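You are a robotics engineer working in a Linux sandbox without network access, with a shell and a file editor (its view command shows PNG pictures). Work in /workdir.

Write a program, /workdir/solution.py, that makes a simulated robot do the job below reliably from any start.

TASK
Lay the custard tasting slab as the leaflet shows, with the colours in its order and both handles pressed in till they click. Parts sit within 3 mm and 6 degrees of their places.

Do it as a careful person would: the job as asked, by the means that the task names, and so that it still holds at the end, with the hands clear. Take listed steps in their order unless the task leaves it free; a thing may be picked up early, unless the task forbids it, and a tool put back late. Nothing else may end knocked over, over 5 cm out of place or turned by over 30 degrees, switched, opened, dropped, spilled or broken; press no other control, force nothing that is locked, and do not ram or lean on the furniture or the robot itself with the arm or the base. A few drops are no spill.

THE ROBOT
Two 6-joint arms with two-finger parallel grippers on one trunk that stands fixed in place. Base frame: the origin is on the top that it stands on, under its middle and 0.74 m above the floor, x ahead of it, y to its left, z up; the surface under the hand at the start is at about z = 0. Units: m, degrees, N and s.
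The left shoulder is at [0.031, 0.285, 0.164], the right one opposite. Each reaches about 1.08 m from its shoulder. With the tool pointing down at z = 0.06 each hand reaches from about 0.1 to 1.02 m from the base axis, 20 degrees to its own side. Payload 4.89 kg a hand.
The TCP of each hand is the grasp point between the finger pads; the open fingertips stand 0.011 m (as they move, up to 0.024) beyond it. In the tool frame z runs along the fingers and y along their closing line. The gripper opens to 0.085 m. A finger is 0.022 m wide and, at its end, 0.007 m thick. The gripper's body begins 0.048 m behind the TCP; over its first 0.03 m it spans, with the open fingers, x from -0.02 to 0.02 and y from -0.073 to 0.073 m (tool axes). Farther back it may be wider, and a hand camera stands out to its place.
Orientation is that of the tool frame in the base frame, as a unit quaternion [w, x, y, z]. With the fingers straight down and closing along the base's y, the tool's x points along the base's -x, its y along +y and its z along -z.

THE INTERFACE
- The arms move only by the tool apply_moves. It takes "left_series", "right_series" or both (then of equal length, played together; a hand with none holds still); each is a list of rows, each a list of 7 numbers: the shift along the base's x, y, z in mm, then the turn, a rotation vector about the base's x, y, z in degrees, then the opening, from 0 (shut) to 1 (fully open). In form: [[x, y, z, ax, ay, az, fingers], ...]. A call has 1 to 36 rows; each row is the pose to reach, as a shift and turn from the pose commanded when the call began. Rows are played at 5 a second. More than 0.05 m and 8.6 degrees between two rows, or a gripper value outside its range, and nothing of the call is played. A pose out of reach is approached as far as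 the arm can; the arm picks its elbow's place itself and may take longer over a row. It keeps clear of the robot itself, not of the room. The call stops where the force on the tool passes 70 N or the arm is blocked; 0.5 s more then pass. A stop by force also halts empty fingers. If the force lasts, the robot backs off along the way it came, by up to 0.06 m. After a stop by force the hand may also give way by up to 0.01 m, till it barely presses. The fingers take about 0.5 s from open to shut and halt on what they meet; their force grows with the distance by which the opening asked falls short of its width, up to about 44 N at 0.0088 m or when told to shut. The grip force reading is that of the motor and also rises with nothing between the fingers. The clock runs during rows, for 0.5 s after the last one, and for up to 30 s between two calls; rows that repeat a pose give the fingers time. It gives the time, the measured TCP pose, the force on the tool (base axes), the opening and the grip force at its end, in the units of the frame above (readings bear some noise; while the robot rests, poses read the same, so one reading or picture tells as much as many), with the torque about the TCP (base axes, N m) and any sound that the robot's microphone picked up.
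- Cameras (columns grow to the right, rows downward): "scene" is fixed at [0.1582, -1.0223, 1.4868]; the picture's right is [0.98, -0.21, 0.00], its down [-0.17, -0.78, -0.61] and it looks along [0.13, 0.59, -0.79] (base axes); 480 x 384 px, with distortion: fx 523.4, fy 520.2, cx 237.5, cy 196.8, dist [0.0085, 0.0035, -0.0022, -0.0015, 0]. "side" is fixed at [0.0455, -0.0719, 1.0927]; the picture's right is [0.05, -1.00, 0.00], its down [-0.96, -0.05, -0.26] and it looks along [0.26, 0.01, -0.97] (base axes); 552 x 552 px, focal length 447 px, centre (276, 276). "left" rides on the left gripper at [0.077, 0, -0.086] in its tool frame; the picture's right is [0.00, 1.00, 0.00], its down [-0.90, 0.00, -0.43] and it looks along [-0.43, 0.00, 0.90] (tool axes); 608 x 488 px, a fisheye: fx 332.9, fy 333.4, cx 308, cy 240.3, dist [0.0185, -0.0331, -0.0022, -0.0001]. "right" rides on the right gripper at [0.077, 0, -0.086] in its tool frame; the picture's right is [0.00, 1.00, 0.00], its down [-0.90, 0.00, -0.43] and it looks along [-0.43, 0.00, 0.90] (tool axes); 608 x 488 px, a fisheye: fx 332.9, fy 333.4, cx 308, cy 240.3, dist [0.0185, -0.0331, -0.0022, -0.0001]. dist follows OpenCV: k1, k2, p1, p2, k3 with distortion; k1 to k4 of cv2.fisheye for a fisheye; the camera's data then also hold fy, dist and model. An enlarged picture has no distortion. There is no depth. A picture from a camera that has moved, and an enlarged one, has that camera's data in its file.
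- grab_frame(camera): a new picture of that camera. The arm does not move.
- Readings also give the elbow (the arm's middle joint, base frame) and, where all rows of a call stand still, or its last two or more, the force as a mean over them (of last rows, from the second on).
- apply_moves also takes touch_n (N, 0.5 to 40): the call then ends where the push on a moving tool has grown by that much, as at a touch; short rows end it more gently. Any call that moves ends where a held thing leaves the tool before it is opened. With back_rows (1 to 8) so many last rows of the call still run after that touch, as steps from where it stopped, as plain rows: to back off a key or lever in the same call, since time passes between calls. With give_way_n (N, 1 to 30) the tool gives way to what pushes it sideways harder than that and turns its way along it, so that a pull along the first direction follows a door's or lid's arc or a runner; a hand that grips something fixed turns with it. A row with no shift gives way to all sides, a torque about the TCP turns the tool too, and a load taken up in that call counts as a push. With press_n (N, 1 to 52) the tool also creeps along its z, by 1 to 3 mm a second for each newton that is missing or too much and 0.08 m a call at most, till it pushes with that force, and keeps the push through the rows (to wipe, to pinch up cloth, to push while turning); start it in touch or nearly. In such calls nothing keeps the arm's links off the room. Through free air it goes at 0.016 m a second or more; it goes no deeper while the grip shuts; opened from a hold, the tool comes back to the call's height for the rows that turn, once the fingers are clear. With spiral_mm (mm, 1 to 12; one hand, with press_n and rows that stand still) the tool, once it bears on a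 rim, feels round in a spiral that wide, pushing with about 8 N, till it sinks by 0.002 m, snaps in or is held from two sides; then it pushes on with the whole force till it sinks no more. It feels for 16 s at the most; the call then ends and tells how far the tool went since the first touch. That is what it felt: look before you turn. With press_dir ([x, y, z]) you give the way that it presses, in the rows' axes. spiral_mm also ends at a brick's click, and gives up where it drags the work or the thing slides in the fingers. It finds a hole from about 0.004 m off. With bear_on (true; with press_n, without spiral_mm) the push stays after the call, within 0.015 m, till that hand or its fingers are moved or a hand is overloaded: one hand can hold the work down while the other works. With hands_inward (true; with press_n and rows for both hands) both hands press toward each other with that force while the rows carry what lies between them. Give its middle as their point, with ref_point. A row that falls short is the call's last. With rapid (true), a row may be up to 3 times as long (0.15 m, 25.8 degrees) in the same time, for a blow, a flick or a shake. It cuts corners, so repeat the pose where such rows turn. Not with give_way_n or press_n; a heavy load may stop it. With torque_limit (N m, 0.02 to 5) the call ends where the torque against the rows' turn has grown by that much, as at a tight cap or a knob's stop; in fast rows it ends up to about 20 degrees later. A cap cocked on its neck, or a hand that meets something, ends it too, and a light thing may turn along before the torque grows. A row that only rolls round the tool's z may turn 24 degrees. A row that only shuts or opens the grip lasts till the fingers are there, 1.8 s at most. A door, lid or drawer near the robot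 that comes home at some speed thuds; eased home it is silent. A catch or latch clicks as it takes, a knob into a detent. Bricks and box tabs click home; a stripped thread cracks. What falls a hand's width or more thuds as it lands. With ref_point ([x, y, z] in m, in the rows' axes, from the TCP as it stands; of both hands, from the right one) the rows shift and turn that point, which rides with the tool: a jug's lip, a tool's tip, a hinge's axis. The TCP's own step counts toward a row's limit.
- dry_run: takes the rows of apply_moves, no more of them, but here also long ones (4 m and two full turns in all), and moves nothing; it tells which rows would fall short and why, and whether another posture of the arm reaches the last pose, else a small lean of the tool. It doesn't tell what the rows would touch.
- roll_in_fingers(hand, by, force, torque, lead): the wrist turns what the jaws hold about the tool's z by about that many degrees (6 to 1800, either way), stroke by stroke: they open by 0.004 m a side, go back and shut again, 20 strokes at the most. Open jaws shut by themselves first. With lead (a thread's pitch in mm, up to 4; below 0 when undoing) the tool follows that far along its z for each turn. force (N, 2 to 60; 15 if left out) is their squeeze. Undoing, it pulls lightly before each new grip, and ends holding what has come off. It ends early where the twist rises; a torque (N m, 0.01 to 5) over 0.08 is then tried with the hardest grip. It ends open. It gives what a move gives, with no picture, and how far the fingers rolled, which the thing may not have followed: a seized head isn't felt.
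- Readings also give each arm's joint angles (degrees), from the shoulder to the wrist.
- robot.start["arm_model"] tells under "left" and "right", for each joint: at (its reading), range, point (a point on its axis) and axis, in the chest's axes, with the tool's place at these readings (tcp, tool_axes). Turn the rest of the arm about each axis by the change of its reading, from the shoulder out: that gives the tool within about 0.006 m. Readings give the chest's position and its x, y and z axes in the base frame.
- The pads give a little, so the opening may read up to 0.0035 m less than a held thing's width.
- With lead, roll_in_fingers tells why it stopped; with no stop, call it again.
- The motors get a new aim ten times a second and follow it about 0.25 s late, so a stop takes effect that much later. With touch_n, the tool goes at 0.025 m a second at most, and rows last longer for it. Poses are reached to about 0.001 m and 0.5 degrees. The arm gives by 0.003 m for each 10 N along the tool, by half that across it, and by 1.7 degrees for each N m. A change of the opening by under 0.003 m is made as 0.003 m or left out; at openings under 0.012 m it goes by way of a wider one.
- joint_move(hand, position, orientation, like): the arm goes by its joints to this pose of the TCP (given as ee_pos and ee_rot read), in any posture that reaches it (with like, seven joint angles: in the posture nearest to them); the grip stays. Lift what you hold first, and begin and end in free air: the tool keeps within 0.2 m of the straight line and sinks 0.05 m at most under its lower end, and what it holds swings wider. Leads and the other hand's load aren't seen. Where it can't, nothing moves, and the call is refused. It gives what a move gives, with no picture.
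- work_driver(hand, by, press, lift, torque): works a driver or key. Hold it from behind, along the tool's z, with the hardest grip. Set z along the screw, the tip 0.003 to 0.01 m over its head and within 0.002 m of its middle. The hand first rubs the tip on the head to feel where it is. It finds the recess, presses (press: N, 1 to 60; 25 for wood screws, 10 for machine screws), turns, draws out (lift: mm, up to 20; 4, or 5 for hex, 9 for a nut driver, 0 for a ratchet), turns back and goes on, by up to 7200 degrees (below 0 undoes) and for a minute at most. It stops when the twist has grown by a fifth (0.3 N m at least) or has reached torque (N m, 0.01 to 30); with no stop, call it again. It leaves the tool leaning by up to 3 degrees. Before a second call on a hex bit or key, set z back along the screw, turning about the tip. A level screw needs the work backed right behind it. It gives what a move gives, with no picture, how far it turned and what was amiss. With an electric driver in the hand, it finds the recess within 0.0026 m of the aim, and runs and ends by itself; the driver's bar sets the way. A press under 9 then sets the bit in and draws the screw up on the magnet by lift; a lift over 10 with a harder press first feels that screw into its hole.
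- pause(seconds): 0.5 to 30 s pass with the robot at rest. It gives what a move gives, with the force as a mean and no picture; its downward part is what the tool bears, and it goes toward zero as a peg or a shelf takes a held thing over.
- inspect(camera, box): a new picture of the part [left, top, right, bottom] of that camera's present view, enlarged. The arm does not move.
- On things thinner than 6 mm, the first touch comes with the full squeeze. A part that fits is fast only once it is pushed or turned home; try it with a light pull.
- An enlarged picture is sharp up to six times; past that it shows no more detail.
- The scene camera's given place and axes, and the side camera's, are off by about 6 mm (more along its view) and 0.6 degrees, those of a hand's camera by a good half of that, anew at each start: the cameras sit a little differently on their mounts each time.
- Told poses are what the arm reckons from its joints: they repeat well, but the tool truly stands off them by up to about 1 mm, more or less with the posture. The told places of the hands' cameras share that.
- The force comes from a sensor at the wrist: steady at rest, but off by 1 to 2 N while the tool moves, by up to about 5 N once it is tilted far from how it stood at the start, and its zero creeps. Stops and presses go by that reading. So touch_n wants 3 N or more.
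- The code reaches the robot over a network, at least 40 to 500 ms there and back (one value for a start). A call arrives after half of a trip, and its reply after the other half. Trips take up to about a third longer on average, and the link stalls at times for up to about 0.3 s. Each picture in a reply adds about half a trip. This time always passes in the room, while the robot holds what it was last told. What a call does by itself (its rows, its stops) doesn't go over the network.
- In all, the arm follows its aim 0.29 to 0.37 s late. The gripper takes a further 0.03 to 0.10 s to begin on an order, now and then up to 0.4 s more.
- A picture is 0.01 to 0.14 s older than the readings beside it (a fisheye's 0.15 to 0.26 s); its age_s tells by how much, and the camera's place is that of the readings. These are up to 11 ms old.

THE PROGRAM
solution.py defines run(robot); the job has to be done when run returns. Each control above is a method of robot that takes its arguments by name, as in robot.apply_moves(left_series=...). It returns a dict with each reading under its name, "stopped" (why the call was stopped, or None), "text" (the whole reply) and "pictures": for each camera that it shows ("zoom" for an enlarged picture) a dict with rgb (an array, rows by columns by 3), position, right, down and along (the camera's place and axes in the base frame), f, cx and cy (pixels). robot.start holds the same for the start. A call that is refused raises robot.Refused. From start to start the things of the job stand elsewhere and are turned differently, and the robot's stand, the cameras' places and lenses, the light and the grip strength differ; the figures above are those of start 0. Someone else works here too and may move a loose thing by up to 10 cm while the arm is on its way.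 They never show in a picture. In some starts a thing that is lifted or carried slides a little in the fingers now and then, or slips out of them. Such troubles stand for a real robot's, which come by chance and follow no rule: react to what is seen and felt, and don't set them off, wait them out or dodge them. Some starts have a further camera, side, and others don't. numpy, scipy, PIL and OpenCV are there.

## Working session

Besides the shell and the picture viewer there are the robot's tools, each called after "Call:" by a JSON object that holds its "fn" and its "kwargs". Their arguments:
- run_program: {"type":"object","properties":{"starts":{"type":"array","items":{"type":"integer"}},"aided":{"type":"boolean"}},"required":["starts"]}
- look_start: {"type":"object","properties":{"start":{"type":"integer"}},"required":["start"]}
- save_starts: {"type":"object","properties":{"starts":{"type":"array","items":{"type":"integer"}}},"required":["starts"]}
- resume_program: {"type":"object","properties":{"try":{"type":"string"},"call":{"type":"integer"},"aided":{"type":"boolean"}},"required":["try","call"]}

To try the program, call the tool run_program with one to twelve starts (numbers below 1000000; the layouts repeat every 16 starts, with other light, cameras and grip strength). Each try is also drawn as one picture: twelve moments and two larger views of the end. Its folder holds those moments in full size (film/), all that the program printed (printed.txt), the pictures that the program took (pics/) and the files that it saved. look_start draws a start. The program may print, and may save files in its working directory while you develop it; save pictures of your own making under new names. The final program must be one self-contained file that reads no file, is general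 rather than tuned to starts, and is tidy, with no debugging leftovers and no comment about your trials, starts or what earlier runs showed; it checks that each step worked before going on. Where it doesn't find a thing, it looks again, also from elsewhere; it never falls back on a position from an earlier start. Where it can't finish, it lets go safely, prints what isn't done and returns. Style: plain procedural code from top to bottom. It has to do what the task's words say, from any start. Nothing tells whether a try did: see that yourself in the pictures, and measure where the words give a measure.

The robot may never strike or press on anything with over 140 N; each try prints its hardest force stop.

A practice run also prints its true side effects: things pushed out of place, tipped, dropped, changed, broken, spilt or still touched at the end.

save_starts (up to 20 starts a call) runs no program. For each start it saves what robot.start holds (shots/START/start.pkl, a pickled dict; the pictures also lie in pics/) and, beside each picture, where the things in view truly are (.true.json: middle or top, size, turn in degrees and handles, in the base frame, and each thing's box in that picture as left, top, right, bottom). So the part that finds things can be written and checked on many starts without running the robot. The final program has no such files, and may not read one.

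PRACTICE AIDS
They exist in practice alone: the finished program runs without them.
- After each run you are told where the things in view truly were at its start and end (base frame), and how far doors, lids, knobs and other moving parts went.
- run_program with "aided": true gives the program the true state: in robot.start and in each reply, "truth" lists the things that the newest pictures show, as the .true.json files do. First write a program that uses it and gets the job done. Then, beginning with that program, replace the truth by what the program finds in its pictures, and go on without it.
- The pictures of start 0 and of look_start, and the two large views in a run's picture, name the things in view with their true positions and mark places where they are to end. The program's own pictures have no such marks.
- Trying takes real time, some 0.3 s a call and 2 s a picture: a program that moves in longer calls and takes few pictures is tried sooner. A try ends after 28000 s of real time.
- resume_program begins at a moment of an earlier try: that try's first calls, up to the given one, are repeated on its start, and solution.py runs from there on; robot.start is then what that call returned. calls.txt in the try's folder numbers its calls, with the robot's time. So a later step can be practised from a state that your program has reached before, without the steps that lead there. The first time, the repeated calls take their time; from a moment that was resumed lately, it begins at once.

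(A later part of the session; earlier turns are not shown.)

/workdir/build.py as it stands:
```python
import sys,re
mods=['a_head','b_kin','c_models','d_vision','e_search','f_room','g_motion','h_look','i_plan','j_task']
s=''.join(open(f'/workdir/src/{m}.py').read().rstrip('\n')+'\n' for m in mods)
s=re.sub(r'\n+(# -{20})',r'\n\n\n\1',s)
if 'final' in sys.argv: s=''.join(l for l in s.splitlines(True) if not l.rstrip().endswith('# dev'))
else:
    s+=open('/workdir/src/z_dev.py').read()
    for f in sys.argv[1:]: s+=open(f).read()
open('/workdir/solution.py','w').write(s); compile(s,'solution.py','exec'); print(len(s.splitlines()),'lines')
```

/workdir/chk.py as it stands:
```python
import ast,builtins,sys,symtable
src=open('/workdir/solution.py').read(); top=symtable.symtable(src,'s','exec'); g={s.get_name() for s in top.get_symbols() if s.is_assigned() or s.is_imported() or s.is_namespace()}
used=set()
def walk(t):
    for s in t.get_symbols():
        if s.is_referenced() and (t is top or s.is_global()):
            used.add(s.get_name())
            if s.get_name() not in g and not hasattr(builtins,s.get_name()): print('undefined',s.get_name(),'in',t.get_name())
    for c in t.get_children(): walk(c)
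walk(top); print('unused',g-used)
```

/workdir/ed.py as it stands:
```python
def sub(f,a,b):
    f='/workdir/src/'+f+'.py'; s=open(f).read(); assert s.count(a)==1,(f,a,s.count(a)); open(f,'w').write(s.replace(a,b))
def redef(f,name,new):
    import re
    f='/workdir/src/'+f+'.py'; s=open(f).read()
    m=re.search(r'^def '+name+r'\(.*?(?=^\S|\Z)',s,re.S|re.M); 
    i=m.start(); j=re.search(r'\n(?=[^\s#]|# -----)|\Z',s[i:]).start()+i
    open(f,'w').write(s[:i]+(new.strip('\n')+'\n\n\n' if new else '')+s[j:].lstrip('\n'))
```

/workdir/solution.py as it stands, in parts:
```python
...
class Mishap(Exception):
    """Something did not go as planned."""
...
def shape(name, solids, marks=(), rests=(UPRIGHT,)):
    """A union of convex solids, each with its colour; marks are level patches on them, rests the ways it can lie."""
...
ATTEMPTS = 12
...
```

```bash
cd /workdir; cat src/j_task.py
```

```text
# ---------------------------------------------------------------- picking, passing and placing

HOVER = 0.026
ATTEMPTS = 12


def take_hold(hand, thing, grip):
    """Shuts the fingers on the thing, which they centre between them; lightly if only their very tips reach it."""
    set_fingers(hand, grip.width - 2.5 * MM if grip.shallow else 0)
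    dev_log('grip', hand, thing.shape.name, opening(hand), grip.width, state.reply[hand + '_contact_force'])  # dev
    if not has_hold(hand, grip.width):
        set_fingers(hand, openings(grip)[1])
        raise Mishap(f'the fingers missed the {thing.shape.name}')
    offset = apply(inverse(tool(hand)) @ thing.pose, grip.point) - apply(inverse(grip.pose), grip.point)
    state.holds[hand] = Record(**{**vars(grip), 'pose': grip.pose @ pose(-offset * (1, 0, 1)), 'thing': thing, 'doubts': 0})


def release(hand, gap):
    del state.holds[hand]
    set_fingers(hand, gap)


def come_near(hand, T, gap):
    """Takes an empty hand to just behind a pose among the things, and opens it so wide."""
    backed = T @ shift(z=-BACK_OFF)
    make_room(hand, [T, backed])
    travel(hand, risen(backed, gripper(FULL_GAP)))
    state.gaps[hand] = gap
    glide(hand, backed)


def pick(plan, thing):
    """Stops with the fingertips just over the thing, checks its pose there and takes it."""
    hand, grip = plan.hand, plan.grip
    planned = thing.pose @ grip.pose
    over = shift(z=max(apply(inverse(grip.pose), thing.shape.corners)[:, 2].min() - fingertip(plan.gap) - 4 * MM, -BACK_OFF))
    try:
        come_near(hand, planned, plan.gap)
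        approach(hand, planned @ over)
        view = look(hand, middle(thing), thing.shape.radius + 0.02)
        T, support = max((fit(thing, [view], thing.pose, springs((loose, loose, 0.6), (1.5, 1.5, loose)), reaches)
                          for loose, reaches in ((1.5, (3,)), (5, (9, 3)))), key=lambda result: result[1])
        dev_log('pregrasp', thing.shape.name, support, *difference(thing.pose @ pose(grip.point), T @ pose(grip.point)))  # dev
        dev_views('pre', [view], [thing], T)  # dev
        if support < 0.68 or np.linalg.norm(apply(T, grip.point) - apply(thing.pose, grip.point)) > 4 * MM:
            raise Mishap(f'the {thing.shape.name} is not where it was')
        thing.pose = T
        settle(hand, T @ grip.pose @ over)
        approach(hand, T @ grip.pose)
        if grip.shallow:
            set_fingers(hand, grip.width + 4 * MM)
            glide(hand, tool(hand) @ shift(z=5 * MM), 0.002, touch_n=3.5)
        dev_log('at', *difference(T @ grip.pose, tool(hand)), state.reply[hand + '_contact_force'], state.reply['stopped'] is not None)  # dev
        take_hold(hand, thing, grip)
    except Mishap:
        state.failed_grips.append(planned)
        lose(thing)
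        raise
    withdraw(hand)


def measure_hold(hand, views, T):
    """Finds how the thing sits in the fingers, with the tool at T in the views."""
    hold = state.holds[hand]
    guess = T @ inverse(hold.pose)
    rod = guess[:3, :3] @ hold.rod
    looseness = np.linalg.inv(springs((3, 0.6, 3), (1, 5, 1), T[:3, :3]))
    looseness[3:, 3:] += np.outer(rod, rod) * np.radians(12) ** 2

    def attempt(roll, pitch=0, slide=(0, 0, 0), wider=1):
        moved = pose(hold.point) @ turn(hold.rod, roll) @ turn(hold.pose[:3, 1], pitch) @ pose(hold.pose[:3, :3] @ slide - hold.point)
        return fit(hold.thing, views, guess @ moved, np.linalg.inv(wider ** 2 * looseness), (4 * wider, 2 * wider), hold.point)

    found, support = max((attempt(roll) for roll in ((0, -20, 20) if rod.any() else (0,))), key=lambda result: result[1])
    dev_log('hold', hold.thing.shape.name, support, *difference(inverse(T) @ guess @ pose(hold.point), inverse(T) @ found @ pose(hold.point)))  # dev
    for doubtful, pitches, slide, wider, convincing in ((0.75, rng.normal(0, 15, 8), 5, 2, 0.5), (0.65, range(0, 360, 3), 10, 3, 0.7)):
        if support < doubtful:
            others = [attempt(rng.normal(0, 25), pitch, rng.normal(0, (slide, 0, slide)) * MM, wider) for pitch in pitches]
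            others = [other for other in others if other[1] > max(support + 0.05, convincing)]
            found, support = max(others, key=lambda result: result[1], default=(found, support))
            dev_log('hold again', support, *difference(inverse(T) @ guess @ pose(hold.point), inverse(T) @ found @ pose(hold.point)))  # dev
    dev_views('hold', views, [hold.thing, state.slab], found)  # dev
    if support < 0.55:
        hold.doubts += 1
        raise Mishap(f'the {hold.thing.shape.name} was not made out in the hand')
    hold.pose = inverse(found) @ T
    hold.thing.pose = tool(hand) @ inverse(hold.pose)


def hand_over(giver, plan, there):
    taker, hold = OTHER[giver], state.holds[giver]
    thing = hold.thing
    make_room(giver, [plan.pose @ hold.pose])
    travel(giver, plan.pose @ hold.pose)
    travel(taker, thing.pose @ plan.grip.pose @ shift(z=-0.1))
    measure_hold(giver, [look(hand, middle(thing), thing.shape.radius + 0.015) for hand in HANDS], tool(giver))
    plan = handing_over(giver, hold, thing, there, near=plan.grip)
    if plan is None:
        raise Mishap(f'the {thing.shape.name} has shifted in the hand')
    state.gaps[taker] = openings(plan.grip)[0]
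    glide(taker, thing.pose @ plan.grip.pose @ shift(z=-0.07))
    approach(taker, thing.pose @ plan.grip.pose)
    take_hold(taker, thing, plan.grip)
    release(giver, openings(hold)[1])
    glide(giver, tool(giver) @ shift(z=-0.1), 0.012)


def watch(hand, thing, spot, poses):
    """Brings the other hand to where it sees the thing and its place from the side, clear of these poses of the working hand."""
    points = np.vstack([apply(thing.pose, thing.shape.skin[::20]), spot + lathe((0.01, 0), sides=4)])
    own, arms = (tool(hand) @ CAMERA)[:3, 3] - spot, {hand: present(hand, loaded=False)}

    def drawback(line):
        unseen = hidden(Record(pose=pose(spot + 0.3 * line), arms=arms), points, thing).mean()
        return (((angle(line, Z) - 55) / 25) ** 2 + ((angle(line, own) - 85) / 50) ** 2 + 3 * unseen
                + 8 * max(0, 0.6 - abs(line @ tool(hand)[:3, 1])) ** 2)

    others = list(filter(None, [present(hand)] + [reach(hand, T, FULL_GAP) for T in poses]))
    travel(OTHER[hand], viewpoint(OTHER[hand], spot + 0.02 * Z, 0.3, drawback, others))


def look_at_place(hand, spot, needed):
    """Views of a place on the slab from where the hands are, this hand's first."""
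    return register([look(h, spot + 0.02 * Z, 0.085) for h in (hand, OTHER[hand])], spot, needed)


def check_laid(job, views):
    """Measures a laid thing, takes it as not laid if it is out of its place, and tells whether it was made out."""
    thing = job.thing
    seat = min(seats(job), key=lambda goal: angle(goal[:3, 0], thing.pose[:3, 0]))
    yaws, least_support = ((0, -15, 15, 165, 180, 195), 0.82) if job.shape is SPOON else ((0,), 0.74)
    stiffness = springs(1.5, (3, 3, 8))
    results = [fit(thing, views, guess, stiffness, (4, 2)) for guess in [thing.pose] + [seat @ turn(Z, yaw) for yaw in yaws]]
    T, support = max(results, key=lambda result: result[1] - 0.015 * (angle(result[0][:3, 0], thing.pose[:3, 0]) > 90))
    T = fit(thing, views, T, stiffness, (2,))[0]
    thing.pose = shift(z=max(0, seat[2, 3] - T[2, 3])) @ T
    distance = np.linalg.norm(middle(thing) - apply(seat, job.shape.middle))
    degrees = angle(T[:3, 2], seat[:3, 2]) if job.yaws is ALL_ROUND else np.linalg.norm(difference(T, seat)[1])
    dev_log('verify', thing.shape.name, [f[1] for f in results], distance, degrees, *difference(seat, T))  # dev
    thing.laid = job.shape is HANDLE or (support > least_support and distance < 2.6 * MM and degrees < 4.3)
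    return support > least_support


def slab_views(hand, spot, radius, azimuths):
    """Views of a part of the slab from several sides."""
    return register([look_from(hand, spot + 0.02 * Z, radius, 0.15 + radius, 40, azimuth * SIDE[hand]) for azimuth in azimuths], spot, 2)


def look_again(hand, job):
    """Takes a closer look at a thing that seems out of its place, before it is touched again."""
    if not job.thing.laid:
        views = slab_views(hand, slab_spot(job), 0.085, (160, 80, -110, 0))
        if not check_laid(job, views):
            lose(job.thing)
        dev_views('again', views, [job.thing, state.slab])  # dev


def lower(hand, T, forces):
    """Lowers what the hand holds to a pose, a little harder after each touch; tells whether it got there."""
    for force in forces:
        glide(hand, pose(T[:3, 3] * (0, 0, 1) + tool(hand)[:3, 3] * (1, 1, 0) - 4 * MM * Z, tool(hand)[:3, :3]), 0.003, touch_n=force)
        dev_log('lower', force, *difference(T, tool(hand)), state.reply[hand + '_contact_force'], state.reply['stopped'] is not None, state.clicks)  # dev
        if tool(hand)[2, 3] < T[2, 3] + 2 * MM:
            return True
    return False


def insert(hand, T):
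    """Lowers what the hand holds into its place, trying again a little to each side if it lands on the rim."""
    sideways = unit(T[:3, 1] * (1, 1, 0))
    for along, across in ((0, 0), (1.3, 0), (-1.3, 0), (0, 1.3), (0, -1.3), (2.6, 0), (-2.6, 0)):
        settle(hand, pose((along * cross(sideways, Z) + across * sideways + 20 * Z) * MM) @ T)
        if lower(hand, T, (4, 7, 10)):
            return True
    return False


def leave(hand, job, gap):
    """Lets go of a thing in its place and checks how it sits."""
    release(hand, gap)
    withdraw(hand)
    set_fingers(hand, FULL_GAP)
    views = look_at_place(hand, slab_spot(job), 1)
    check_laid(job, views)
    dev_views('done', views, [job.thing, state.slab])  # dev
    look_again(hand, job)


def place(hand, job, plan):
    """Hovers over the place, measures the thing against the slab, sets it in; a spoon is then turned true if need be."""
    hold, goal = state.holds[hand], plan.goal
    thing, spot = hold.thing, slab_spot(job)
    hover = shift(z=HOVER) @ goal
    make_room(hand, [goal @ hold.pose])
    travel(hand, risen(hover @ hold.pose, present(hand).boxes))
    approach(hand, hover @ hold.pose)
    backed = goal @ hold.pose @ shift(z=-BACK_OFF)
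    watch(hand, thing, spot, [goal @ hold.pose, backed, risen(backed, gripper(FULL_GAP))])
    for _ in range(3):
        views = look_at_place(hand, spot, 2)
        before, correction = hold.pose, views[0].correction
        measure_hold(hand, views, correction @ tool(hand))
        offset, rotation = difference(goal @ before, goal @ hold.pose)
        if np.linalg.norm(offset) < 3 * MM and np.linalg.norm(rotation) < 3:
            break
        if access(hand, goal @ hold.pose, hold, scene_round(spot, thing)) is None:
            raise Mishap(f'the {thing.shape.name} has shifted in the hand')
        approach(hand, inverse(correction) @ hover @ hold.pose)
    T = inverse(correction) @ goal @ hold.pose
    state.clicks = 0
    if not insert(hand, T):
        raise Mishap(f'the {thing.shape.name} does not go into its place')
    if job.shape is HANDLE:
        for force in (16, 24, 34):
            if not state.clicks or tool(hand)[2, 3] > T[2, 3] + 0.7 * MM and force < 30:
                lower(hand, T, [force])
        if not state.clicks:
            raise Mishap('the handle did not click')
        thing.laid = True
    T, thing.pose = tool(hand), correction @ thing.pose
    leave(hand, job, plan.gap)
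    if job.shape is SPOON and thing.pose is not None:
        twist = difference(thing.pose, goal)[1][2]
        turned = pose(spot) @ turn(Z, twist) @ pose(-spot) @ T
        if 2.5 < abs(twist) < 20 and access(hand, turned, hold, scene_round(spot, thing)):
            thing.laid = False
            come_near(hand, T, plan.gap)
            approach(hand, T)
            take_hold(hand, thing, hold)
            glide(hand, turned)
            leave(hand, job, plan.gap)
    if not thing.laid:
        raise Mishap(f'the {thing.shape.name} does not sit right')


def carry(hand, job):
    """Sets down what the hand holds, or passes it to the other hand if that can do it better."""
    hold = state.holds[hand]
    if hold.doubts > 1:
        return put_aside(hand)
    there = destination(hold.thing, job)
    direct = placing(hand, hold, there)
    passed = None if direct and direct.cost < HANDING_OVER + 0.5 else handing_over(hand, hold, hold.thing, there)
    dev_log('carry', hand, direct and direct.cost, passed and passed.cost)  # dev
    if passed and (direct is None or passed.cost < direct.cost):
        hand_over(hand, passed, there)
    elif direct:
        place(hand, job, direct)
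    else:
        put_aside(hand)
        raise Mishap(f'the {hold.thing.shape.name} cannot be laid as it is held')


def put_aside(hand):
    """Sets what the hand holds on a free part of the table, in a way that it can rest."""
    hold, points = state.holds[hand], surroundings()
    thing = hold.thing
    ways = [(leaning(T @ hold.pose), T) for rest in thing.shape.rests for T in (rest, rest @ turn(Z, 180))]
    resting = min([*ways, (5, DOWN @ inverse(hold.pose))], key=lambda way: way[0])[1]
    resting = shift(*-apply(resting, thing.shape.middle)[:2], -apply(resting, thing.shape.corners)[:, 2].min()) @ resting
    room = np.minimum(cKDTree(points[:, :2]).query(TABLE_SPOTS[:, :2])[0], 0.09)
    spots = TABLE_SPOTS[np.argsort(0.03 * np.linalg.norm(TABLE_SPOTS - middle(thing), axis=1) - room)[:60]]
    downs = [pose(spot) @ turn(Z, yaw) @ resting @ hold.pose for spot in spots for yaw in range(0, 360, 45)]
    for T in downs:
        arms = [reach(hand, shift(z=z) @ T, FULL_GAP) for z in (0, 0.12)]
        if all(arm and arm_room(arm, points) > 0 and abs(arm.joints[5]) < 100 for arm in arms):
            make_room(hand, [T])
            travel(hand, shift(z=0.12) @ T)
            break
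    glide(hand, shift(z=-tool(hand)[2, 3]) @ tool(hand), 0.004, touch_n=4)
    release(hand, openings(hold)[0])
    lose(thing)
    withdraw(hand)


def push(plan, thing):
    """Slides a thing that no grip can get at out into the open."""
    hand, T = plan.hand, plan.pose
    make_room(hand, [T, pose(plan.offset) @ T])
    travel(hand, risen(T, gripper(FULL_GAP)))
    set_fingers(hand, 0)
    lose(thing)
    glide(hand, shift(z=8 * MM) @ T, 0.006, touch_n=4) or glide(hand, T, 0.002, touch_n=4)
    dev_log('push down', *difference(T, tool(hand)), state.reply[hand + '_contact_force'], state.reply['stopped'] is not None)  # dev
    start = tool(hand)
    glide(hand, pose(plan.offset) @ start, 0.004, touch_n=5)
    dev_log('push end', *difference(start, tool(hand)), state.reply[hand + '_contact_force'], plan.offset)  # dev
    thing.last_place += tool(hand)[:3, 3] - start[:3, 3]
    glide(hand, tool(hand) @ shift(z=-BACK_OFF), 0.012)


def fetch(job):
    """Picks up a thing for the job; one that already lies at its place comes first."""
    things = [thing for thing in state.things if thing.shape is job.shape and not thing.laid]
    if job.thing is not None:
        things = [job.thing]
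    if all(thing.pose is None for thing in things):
        search(things)
    known = [thing for thing in things if thing.pose is not None]
    for thing in sorted(known, key=lambda thing: np.linalg.norm(middle(thing) - seats(job)[0, :3, 3]) - 20 * middle(thing)[2]):
        plan = plan_pick(thing, job)
        dev_log('plan', thing.shape.name, middle(thing), plan and (plan.hand, plan.cost, plan.grip.point, plan.gap, angle((thing.pose @ plan.grip.pose)[:3, 2], -Z)))  # dev
        if plan:
            job.thing = thing
            return pick(plan, thing)
    plan = plan_push(known[0])
    if plan:
        push(plan, known[0])
    for thing in known:
        lose(thing)
    raise Mishap(f'no grip on the {job.shape.name} is free')


def clear_away():
    """After a mishap, brings both hands up into free air."""
    for hand in sorted(HANDS, key=lambda hand: hand in state.holds):
        if underside(tool(hand), present(hand).boxes) < TRANSIT - 0.01 or arms_apart(present(hand), present(OTHER[hand])) < 0.015:
            if hand not in state.holds and state.gaps[hand] == 0:
                set_fingers(hand, 0.02)
            withdraw(hand)


def lay(job):
    """Gets one part into its place, trying again after a mishap."""
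    mishaps = 0
    while job.thing is None or not job.thing.laid:
        try:
            if mishaps:
                clear_away()
            if state.slab.doubted:
                find_slab(next(hand for hand in HANDS if hand not in state.holds))
            if state.holds:
                carry(next(iter(state.holds)), job)
            else:
                fetch(job)
        except Mishap as mishap:
            mishaps += 1
            print(f'{job.name}: {mishap}')
            dev_log('MISHAP', job.name, mishap)  # dev
            if mishaps == ATTEMPTS:
                raise


# ---------------------------------------------------------------- the job

def list_jobs(order):
    """The leaflet's steps, one entry for each part."""
    rows = [*((HANDLE, x, 0, 36, (0, 180)) for x in HANDLE_XS),
            *((POTS[flavour], x, POT_Y, -8, ALL_ROUND) for flavour, x in zip(order, POT_XS)),
            *((LID, x, POT_Y, 22, ALL_ROUND) for x in POT_XS),
            *((TAGS[flavour], x, SLOT_Y, -9, (0, 180)) for flavour, x in zip(order, POT_XS)),
            (SHAKER, 0, BACK_Y, -8.4, ALL_ROUND), *((SPOON, x, BACK_Y, 38.2, (0,)) for x in SPOON_XS)]
    return [Record(name=f'{form.name} at {x} mm', shape=form, place=shift(x * MM, y * MM, z * MM), yaws=yaws, thing=None)
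            for form, x, y, z, yaws in rows]


def add_things(forms):
    things = [Record(shape=form, pose=None, laid=False, last_place=None) for form in forms]
    state.things += things
    return things


def get_bearings():
    """Finds the slab, the leaflet, the walls and the parts, and gives the order of the flavours."""
    state.slab, state.leaflet, *posts = add_things([SLAB, LEAFLET, POST, POST])
    for post, hand in zip(posts, HANDS):
        post.pose = pose(shoulder(hand) * (1, 1, 0))
    for hand in HANDS:
        park(hand)
    order = read_leaflet('right')
    find_slab('right')
    beside = state.slab.pose[:3, 3] + 0.34 * Y * [[1], [-1]]
    survey('right', beside[1], 0.2, add_things([BOARDS['right'], *[HANDLE] * 2, *[SPOON] * 4, *TAGS.values()]))
    find_slab('left')
    view = look_from('left', np.array([0.4, 0.42, 0]), 0.4, 0.48)
    edges = (table_edge([view], np.linspace((0.45, 0.3, 0), (0.45, 0.58, 0), 12), X) - 0.04,
             table_edge([view], np.linspace((0.2, 0.45, 0), (0.55, 0.45, 0), 12), Y))
    state.walls = np.maximum(state.walls, edges)
    dev_log('walls', edges)  # dev
    survey('left', beside[0], 0.2, add_things([BOARDS['left'], *POTS.values(), *[LID] * 4, SHAKER]))
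    dev_log('missing', [thing.shape.name for thing in state.things if thing.pose is None])  # dev
    return order


def inspect_slab(jobs):
    """Looks over the finished slab from both ends, to see that no part has been disturbed."""
    for hand in HANDS:
        centre = state.slab.pose[:3, 3]
        near = [job for job in jobs if job.shape.kind != 'pot' and (slab_spot(job) - centre)[1] * SIDE[hand] > 0]
        views = slab_views(hand, centre + 0.08 * SIDE[hand] * Y, 0.125, (180, 110, 50))
        for job in near:
            check_laid(job, views)
        dev_views('final', views, state.things)  # dev
        for job in near:
            look_again(hand, job)


def run(robot):
    vars(state).update(robot=robot, reply=robot.start, things=[], holds={}, white={}, calibrated=set(), clicks=0, failed_grips=[],
                       walls=np.array([0.63, 0.6]), mount={hand: np.eye(4) for hand in HANDS}, gaps={hand: FULL_GAP for hand in HANDS})
    jobs = list_jobs(FLAVOURS)
    try:
        jobs = list_jobs(get_bearings())
        for job in jobs:
            dev_log('JOB', job.name)  # dev
            lay(job)
        inspect_slab(jobs)
        for job in jobs:
            lay(job)
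    except Mishap as mishap:
        print(f'Stopping: {mishap}')
    try:
        clear_away()
        for hand in list(state.holds):
            put_aside(hand)
        for hand in HANDS:
            park(hand)
    except Mishap as mishap:
        print(f'The hands could not be put away: {mishap}')
    undone = [job.name for job in jobs if job.thing is None or not job.thing.laid]
    print('Not done: ' + ', '.join(undone) if undone else 'The slab is laid.')
```

```bash
cd /workdir; cat src/a_head.py src/h_look.py
```

```text
"""Lays the custard tasting slab. Lengths are in metres, angles in degrees, poses are 4 x 4 matrices."""
import functools
import itertools
from types import SimpleNamespace as Record

import cv2
import numpy as np
from scipy.optimize import linear_sum_assignment
from scipy.spatial import ConvexHull, cKDTree
from scipy.spatial.distance import cdist
from scipy.spatial.transform import Rotation

MM = 0.001
HANDS = ('left', 'right')
OTHER = {'left': 'right', 'right': 'left'}
SIDE = {'left': 1, 'right': -1}
X, Y, Z = np.eye(3)
rng = np.random.default_rng(0)
state = Record()


class Mishap(Exception):
    """Something did not go as planned."""


# ---------------------------------------------------------------- poses

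def pose(position=(0, 0, 0), axes=np.eye(3)):
    T = np.eye(4)
    T[:3, :3], T[:3, 3] = axes, position
    return T


def shift(x=0, y=0, z=0):
    return pose((x, y, z))


def turn(axis, degrees=1):
    return pose(axes=cv2.Rodrigues(np.radians(np.multiply(axis, float(degrees))))[0])


def inverse(T):
    return pose(-T[:3, 3] @ T[:3, :3], T[:3, :3].T)


def apply(T, points):
    return np.asarray(points) @ T[:3, :3].T + T[:3, 3]


def unit(v):
    return v / (np.linalg.norm(v, axis=-1, keepdims=True) + 1e-12)


def cross(a, b):
    return np.array([a[1] * b[2] - a[2] * b[1], a[2] * b[0] - a[0] * b[2], a[0] * b[1] - a[1] * b[0]])


def angle(a, b):
    return np.degrees(np.arccos(np.clip(unit(a) @ unit(b), -1, 1)))


def difference(A, B):
    """The shift and the rotation vector that take pose A to pose B, in the outer frame."""
    return B[:3, 3] - A[:3, 3], Rotation.from_matrix(B[:3, :3] @ A[:3, :3].T).as_rotvec(degrees=True)


def displaced(T, offset, rotation=(0, 0, 0)):
    return pose(T[:3, 3] + offset, turn(rotation)[:3, :3] @ T[:3, :3])


def block(xs, ys, zs):
    return np.array(list(itertools.product(xs, ys, zs)), float)


# ---------------------------------------------------------------- looking

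def look(hand, target, radius):
    """An enlarged picture of a ball round the target, from where the hand is."""
    lens, local = state.robot.start['pictures'][hand], apply(inverse(tool(hand) @ CAMERA), target)
    size = np.array(lens['rgb'].shape[1::-1])
    half = min(lens['f'] * np.arctan(radius / np.linalg.norm(local)), size[1] / 2)
    centre = (lens['cx'], lens['cy']) + lens['f'] * np.radians(angle(local, Z)) * unit(local[:2])
    centre = np.clip(centre, half, size - half)
    reply = state.robot.inspect(camera=hand, box=[int(edge) for edge in (*(centre - half), *(centre + half))])
    return make_view(hand, reply['pictures']['zoom'], {h: present(h, loaded=False) for h in HANDS})


def bearing(tilt, azimuth):
    return turn(Z, azimuth) @ turn(Y, tilt)


def viewpoint(hand, target, distance, drawback, others, heading=None):
    """The tool's pose for a look at the target; drawback rates the directions to look from.

    Others are stances of the other arm to keep clear of; the first is the one that it has meanwhile.
    """
    points, now, best = surroundings(), stance(hand, present(hand).joints, FULL_GAP), (np.inf, None)
    bearings = [bearing(tilt, azimuth) for tilt in (0, 15, 25, 35, 45, 55, 65) for azimuth in range(0, 360, 15 if tilt else 360)]
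    for cost, B in sorted(((drawback(B[:3, 2]), B) for B in bearings), key=lambda entry: entry[0]):
        choices = []
        for scale, spin in itertools.product((1, 0.85, 1.2), range(0, 360, 30)) if cost < best[0] else ():
            T = pose(target) @ B @ shift(z=distance * scale) @ turn(Z, spin) @ turn(X, 170) @ inverse(CAMERA)
            arm = reach(hand, T, FULL_GAP) if angle(T[:3, 2], -Z) < 60 else None
            if arm:
                effort = np.abs(arm.joints - now.joints).max() / 300 if heading is None else angle(T[:3, 1], turn(Z, heading)[:3, 1]) / 60
                blocking = max(0, 0.12 - cdist(np.linspace((T @ CAMERA)[:3, 3], target, 12), arm.balls).min())
                choices.append((cost + effort + 3 * abs(scale - 1) + (angle(T[:3, 2], -Z) / 70) ** 2 + (blocking / 0.015) ** 2, arm))
        for total, arm in sorted(choices, key=lambda entry: entry[0]):
            if (total < best[0] and arm_room(arm, points) > 0.005 and underside(arm.pose, arm.boxes) > TRANSIT
                    and hand_room(points, arm.pose, arm.boxes, 0.04) > 0.03 and all(arms_apart(arm, other) > 0.025 for other in others)):
                total += 4 * (route(now, arm, others[0], FULL_GAP, None, tries=0) is None)
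                best = min(best, (total, arm.pose), key=lambda entry: entry[0])
    if best[1] is None:
        raise Mishap(f'the {hand} hand finds no place to look from')
    return best[1]


def look_from(hand, target, radius, distance, tilt=0, azimuth=0, heading=None):
    """Goes as near to that side of the target as the arm can, and takes a picture."""
    other = present(OTHER[hand]) if OTHER[hand] in state.holds else stance(OTHER[hand], PARKED, FULL_GAP)
    T = viewpoint(hand, target, distance, lambda line: (angle(line, bearing(tilt, azimuth)[:3, 2]) / 12) ** 2, [other], heading)
    make_room(hand, [T])
    travel(hand, T)
    return look(hand, target, radius)


def middle(thing):
    return apply(thing.pose, thing.shape.middle)


def lose(thing):
    """Forgets a thing's pose, but for where it was last."""
    if thing.pose is not None:
        thing.last_place, thing.pose = middle(thing), None


def survey(hand, centre, radius, wanted, spin=0, least_support=0.7):
    """Looks at a part of the table from all round, checks the things known there and seeks the wanted ones."""
    centre = np.array([*centre[:2], 0.02])
    views = [look_from(hand, centre, 1.2 * radius, 0.2 + radius)]
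    views += [look_from(hand, centre, radius, 0.17 + radius, 35, azimuth * SIDE[hand] + spin) for azimuth in (80, 170, -100, -10)]
    doubted = []
    for thing in [thing for thing in state.things if thing.pose is not None and not thing.laid]:
        if thing.shape.kind == 'board' and np.linalg.norm(middle(thing) - centre) < 0.25:
            T, support = fit(thing, views, thing.pose, ON_TABLE, (12, 4))
        elif thing.shape.loose and sightings(thing, views, thing.pose) > 2:
            T, support = fit(thing, views, thing.pose, springs(2, 4), (4,))
        else:
            continue
        dev_log('recheck', thing.shape.name, support, *difference(thing.pose, T))  # dev
        if support > 0.7:
            thing.pose = T
        else:
            doubted.append((thing, thing.pose))
            lose(thing)
    sought = [thing for thing in state.things if any(thing is other for other in wanted + [thing for thing, _ in doubted])]
    for _, alike in itertools.groupby(sought, lambda thing: id(thing.shape)):
        find(list(alike), views, least_support)
    for thing, T in doubted:
        thing.pose = T if thing.pose is None and not (thing.shape.loose and clashes(thing.shape, T)) else thing.pose
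    dev_views('survey', views, state.things)  # dev


def search(things):
    """Looks for lost things, first where they were last and then all over the table, until one of them is found."""
    spots = [thing.last_place for thing in things if thing.last_place is not None][:1]
    spots += sorted(block((0.27, 0.45), (-0.4, -0.2, 0, 0.22, 0.44), [0]), key=lambda spot: np.linalg.norm(spot - spots[0]) if spots else 0)
    for least_support, spot in itertools.product((0.78, 0.68), spots):
        for _ in range(2):
            survey('left' if spot[1] > 0.03 else 'right', spot, 0.16, things, rng.uniform(-25, 25), least_support)
            found = [thing for thing in things if thing.pose is not None]
            if not found:
                break
            if np.linalg.norm((middle(found[0]) - spot)[:2]) < 0.1:
                return
            spot = middle(found[0])
            for thing in found:
                lose(thing)
    raise Mishap(f'no {things[0].shape.name} was found')


def register(views, spot, needed):
    """Keeps the views that show the slab round the spot, each corrected so that the slab lies where it is known to be."""
    slab, shown = state.slab, []
    for view in views:
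        T, support = fit(slab, [view], slab.pose, springs(2, 0.25), (3,), apply(inverse(slab.pose), spot))
        dev_log('register', view.hand, support, apply(T @ inverse(slab.pose), spot) - spot, difference(slab.pose, T)[1])  # dev
        if support > 0.5:
            view.correction = slab.pose @ inverse(T)
            view.pose = view.correction @ view.pose
            shown.append(view)
    if len(shown) < needed:
        slab.doubted = True
        raise Mishap('the slab is not where it was')
    return shown


def read_leaflet(hand):
    """Finds the leaflet at the back of the table and gives the order of the flavours."""
    for y, distance, tilt in ((0.03, 0.42, 45), (-0.08, 0.46, 35), (0.14, 0.46, 35), (0.03, 0.5, 55)):
        view = look_from(hand, np.array([0.6, y, 0.12]), 0.27, distance, tilt, 180, heading=0)
        find_leaflet(state.leaflet, view)
        order = state.leaflet.pose is not None and read_order(view, state.leaflet)
        dev_views('leaflet', [view], [state.leaflet])  # dev
        if order:
            return order
    raise Mishap('the leaflet could not be read')


def find_slab(hand):
    """Finds the slab, with what is laid on it, and fits the hand's camera to it."""
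    slab, before = state.slab, state.slab.pose
    for spot in ((0.37, 0.03), (0.33, -0.1), (0.33, 0.16), (0.27, 0.03)):
        view = look_from(hand, np.array([*spot, 0.02]), 0.26, 0.42, heading=0)
        slab.pose = None
        if hand not in state.calibrated:
            take_white(hand, [view], slab)
        find([slab], [view])
        if slab.pose is None:
            slab.pose = before
            continue
        views = [view] + [look_from(hand, slab.pose[:3, 3], 0.17, 0.3, tilt, azimuth * SIDE[hand], heading)
                          for tilt, azimuth, heading in ((25, 90, 90), (35, 180, 0), (25, -60, -90))]
        for _ in range(2):
            share = calibrate(hand, views, slab)
            ways = [fit(slab, views, slab.pose @ turn(Z, yaw), springs((2, 2, 0.2), (0.05, 0.05, 1)), (2,)) for yaw in (0, 180)]
            slab.pose, support = max(ways, key=lambda way: way[1])
            dev_log('calibrate', hand, share, [w[1] for w in ways], slab.pose[:3, 3], *difference(np.eye(4), state.mount[hand]))  # dev
        dev_views('slab', views, [slab])  # dev
        if share > 0.7 and support > 0.7:
            take_white(hand, views, slab)
            for thing in state.things:
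                if thing.laid:
                    thing.pose = slab.pose @ inverse(before) @ thing.pose
            slab.doubted = False
            state.calibrated.add(hand)
            return
        state.mount[hand] = np.eye(4)
    slab.pose = before
    raise Mishap('the slab was not found')
```

```bash
cd /workdir; cp -r src src_bak8; cat > p25.py <<'EOF'
from ed import *
sub('a_head','''    """Something did not go as planned."""
''','''    """Something did not go as planned."""


class Lost(Mishap):
    """A part is nowhere to be seen."""
''')
sub('h_look',"itertools.product((0.78, 0.68), spots)","itertools.product((0.78, 0.68, 0.72, 0.66), spots)")
sub('h_look',"raise Mishap(f'no {things[0].shape.name} was found')","raise Lost(f'no {things[0].shape.name} was found')")
sub('j_task',"ATTEMPTS = 12","ATTEMPTS = 24")
sub('j_task',"if mishaps == ATTEMPTS:","if mishaps == ATTEMPTS or isinstance(mishap, Lost):")
EOF
python p25.py && python build.py final && python chk.py; grep -n -i -E "dev_|# dev|truth|open\(|pickle|imwrite|start [0-9]|trial|earlier" solution.py; cp solution.py final1.py; awk '{ if (length($0) > 150) print FILENAME": "FNR": "length($0) }' solution.py; grep -n "print(" solution.py; grep -c "#" solution.py; grep -n "#" solution.py | head -60
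```

```text
1831 lines
unused {'run'}
409:    """The change of pose that puts the most edge under the outlines, found by narrowing random trials."""
413:        trials = np.vstack([mean, np.zeros(6), rng.multivariate_normal(mean, spread, 200, method='eigh')])
414:        places = np.clip(trials @ rows.T / steps + STEPS + 1.5, 0, 2 * STEPS + 2).astype(int)
415:        merit = padded[row, places].mean(1) - 0.004 * ((trials - pull) @ stiffness * (trials - pull)).sum(1)
416:        best = trials[np.argsort(-merit)[:16]]
635:            trials = np.repeat(poses, 10, axis=0)
636:            freedom = (np.arange(len(trials)) % 10 > 0)[:, None] * step
637:            middles = trials[:, :3] @ np.append(form.middle, 1)
639:            trials[:, :3, :3] = random_turns(freedom * (form.loose, form.loose, 1) * 60, len(trials)) @ trials[:, :3, :3]
640:            trials[:, :3, 3] = middles - trials[:, :3, :3] @ form.middle
641:            scores = (colour_score(form, views, clues, trials) - oddness(form, trials, rest)).reshape(-1, 10)
642:            poses = trials[np.arange(len(poses)) * 10 + scores.argmax(1)]
1409:    def is_open(offset):
1753:            print(f'{job.name}: {mishap}')
1821:        print(f'Stopping: {mishap}')
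1829:        print(f'The hands could not be put away: {mishap}')
1831:    print('Not done: ' + ', '.join(undone) if undone else 'The slab is laid.')
17
30:# ---------------------------------------------------------------- poses
79:# ---------------------------------------------------------------- the arms and grippers
179:# ---------------------------------------------------------------- the shapes of the things, drawn in millimetres
180:# A part's frame has the axes that the slab has once the part is in place: x to the right, y to the back, z up.
282:# ---------------------------------------------------------------- fitting shapes to pictures
484:# ---------------------------------------------------------------- finding things by their colours
485:# A tint is the mean and the spread of three mixes of log red, green and blue against the marble: warmth, purple, level.
758:# ---------------------------------------------------------------- room to move
866:# ---------------------------------------------------------------- moving the arms
867:# state.holds tells for each hand that holds a thing how it does so: its pose is that of the tool in the thing's frame.
995:# ---------------------------------------------------------------- looking
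1157:# ---------------------------------------------------------------- choosing grips
1158:# Every choice has a cost; one that cannot be done is None.
1175:        # The fingertips reach so deep beyond the point; the hand rolls about the axes' z and leans away from it.
1176:        # A shallow grip is deepened by touch; one that is not final cannot set the thing in its place.
1431:# ---------------------------------------------------------------- picking, passing and placing
1758:# ---------------------------------------------------------------- the job
```

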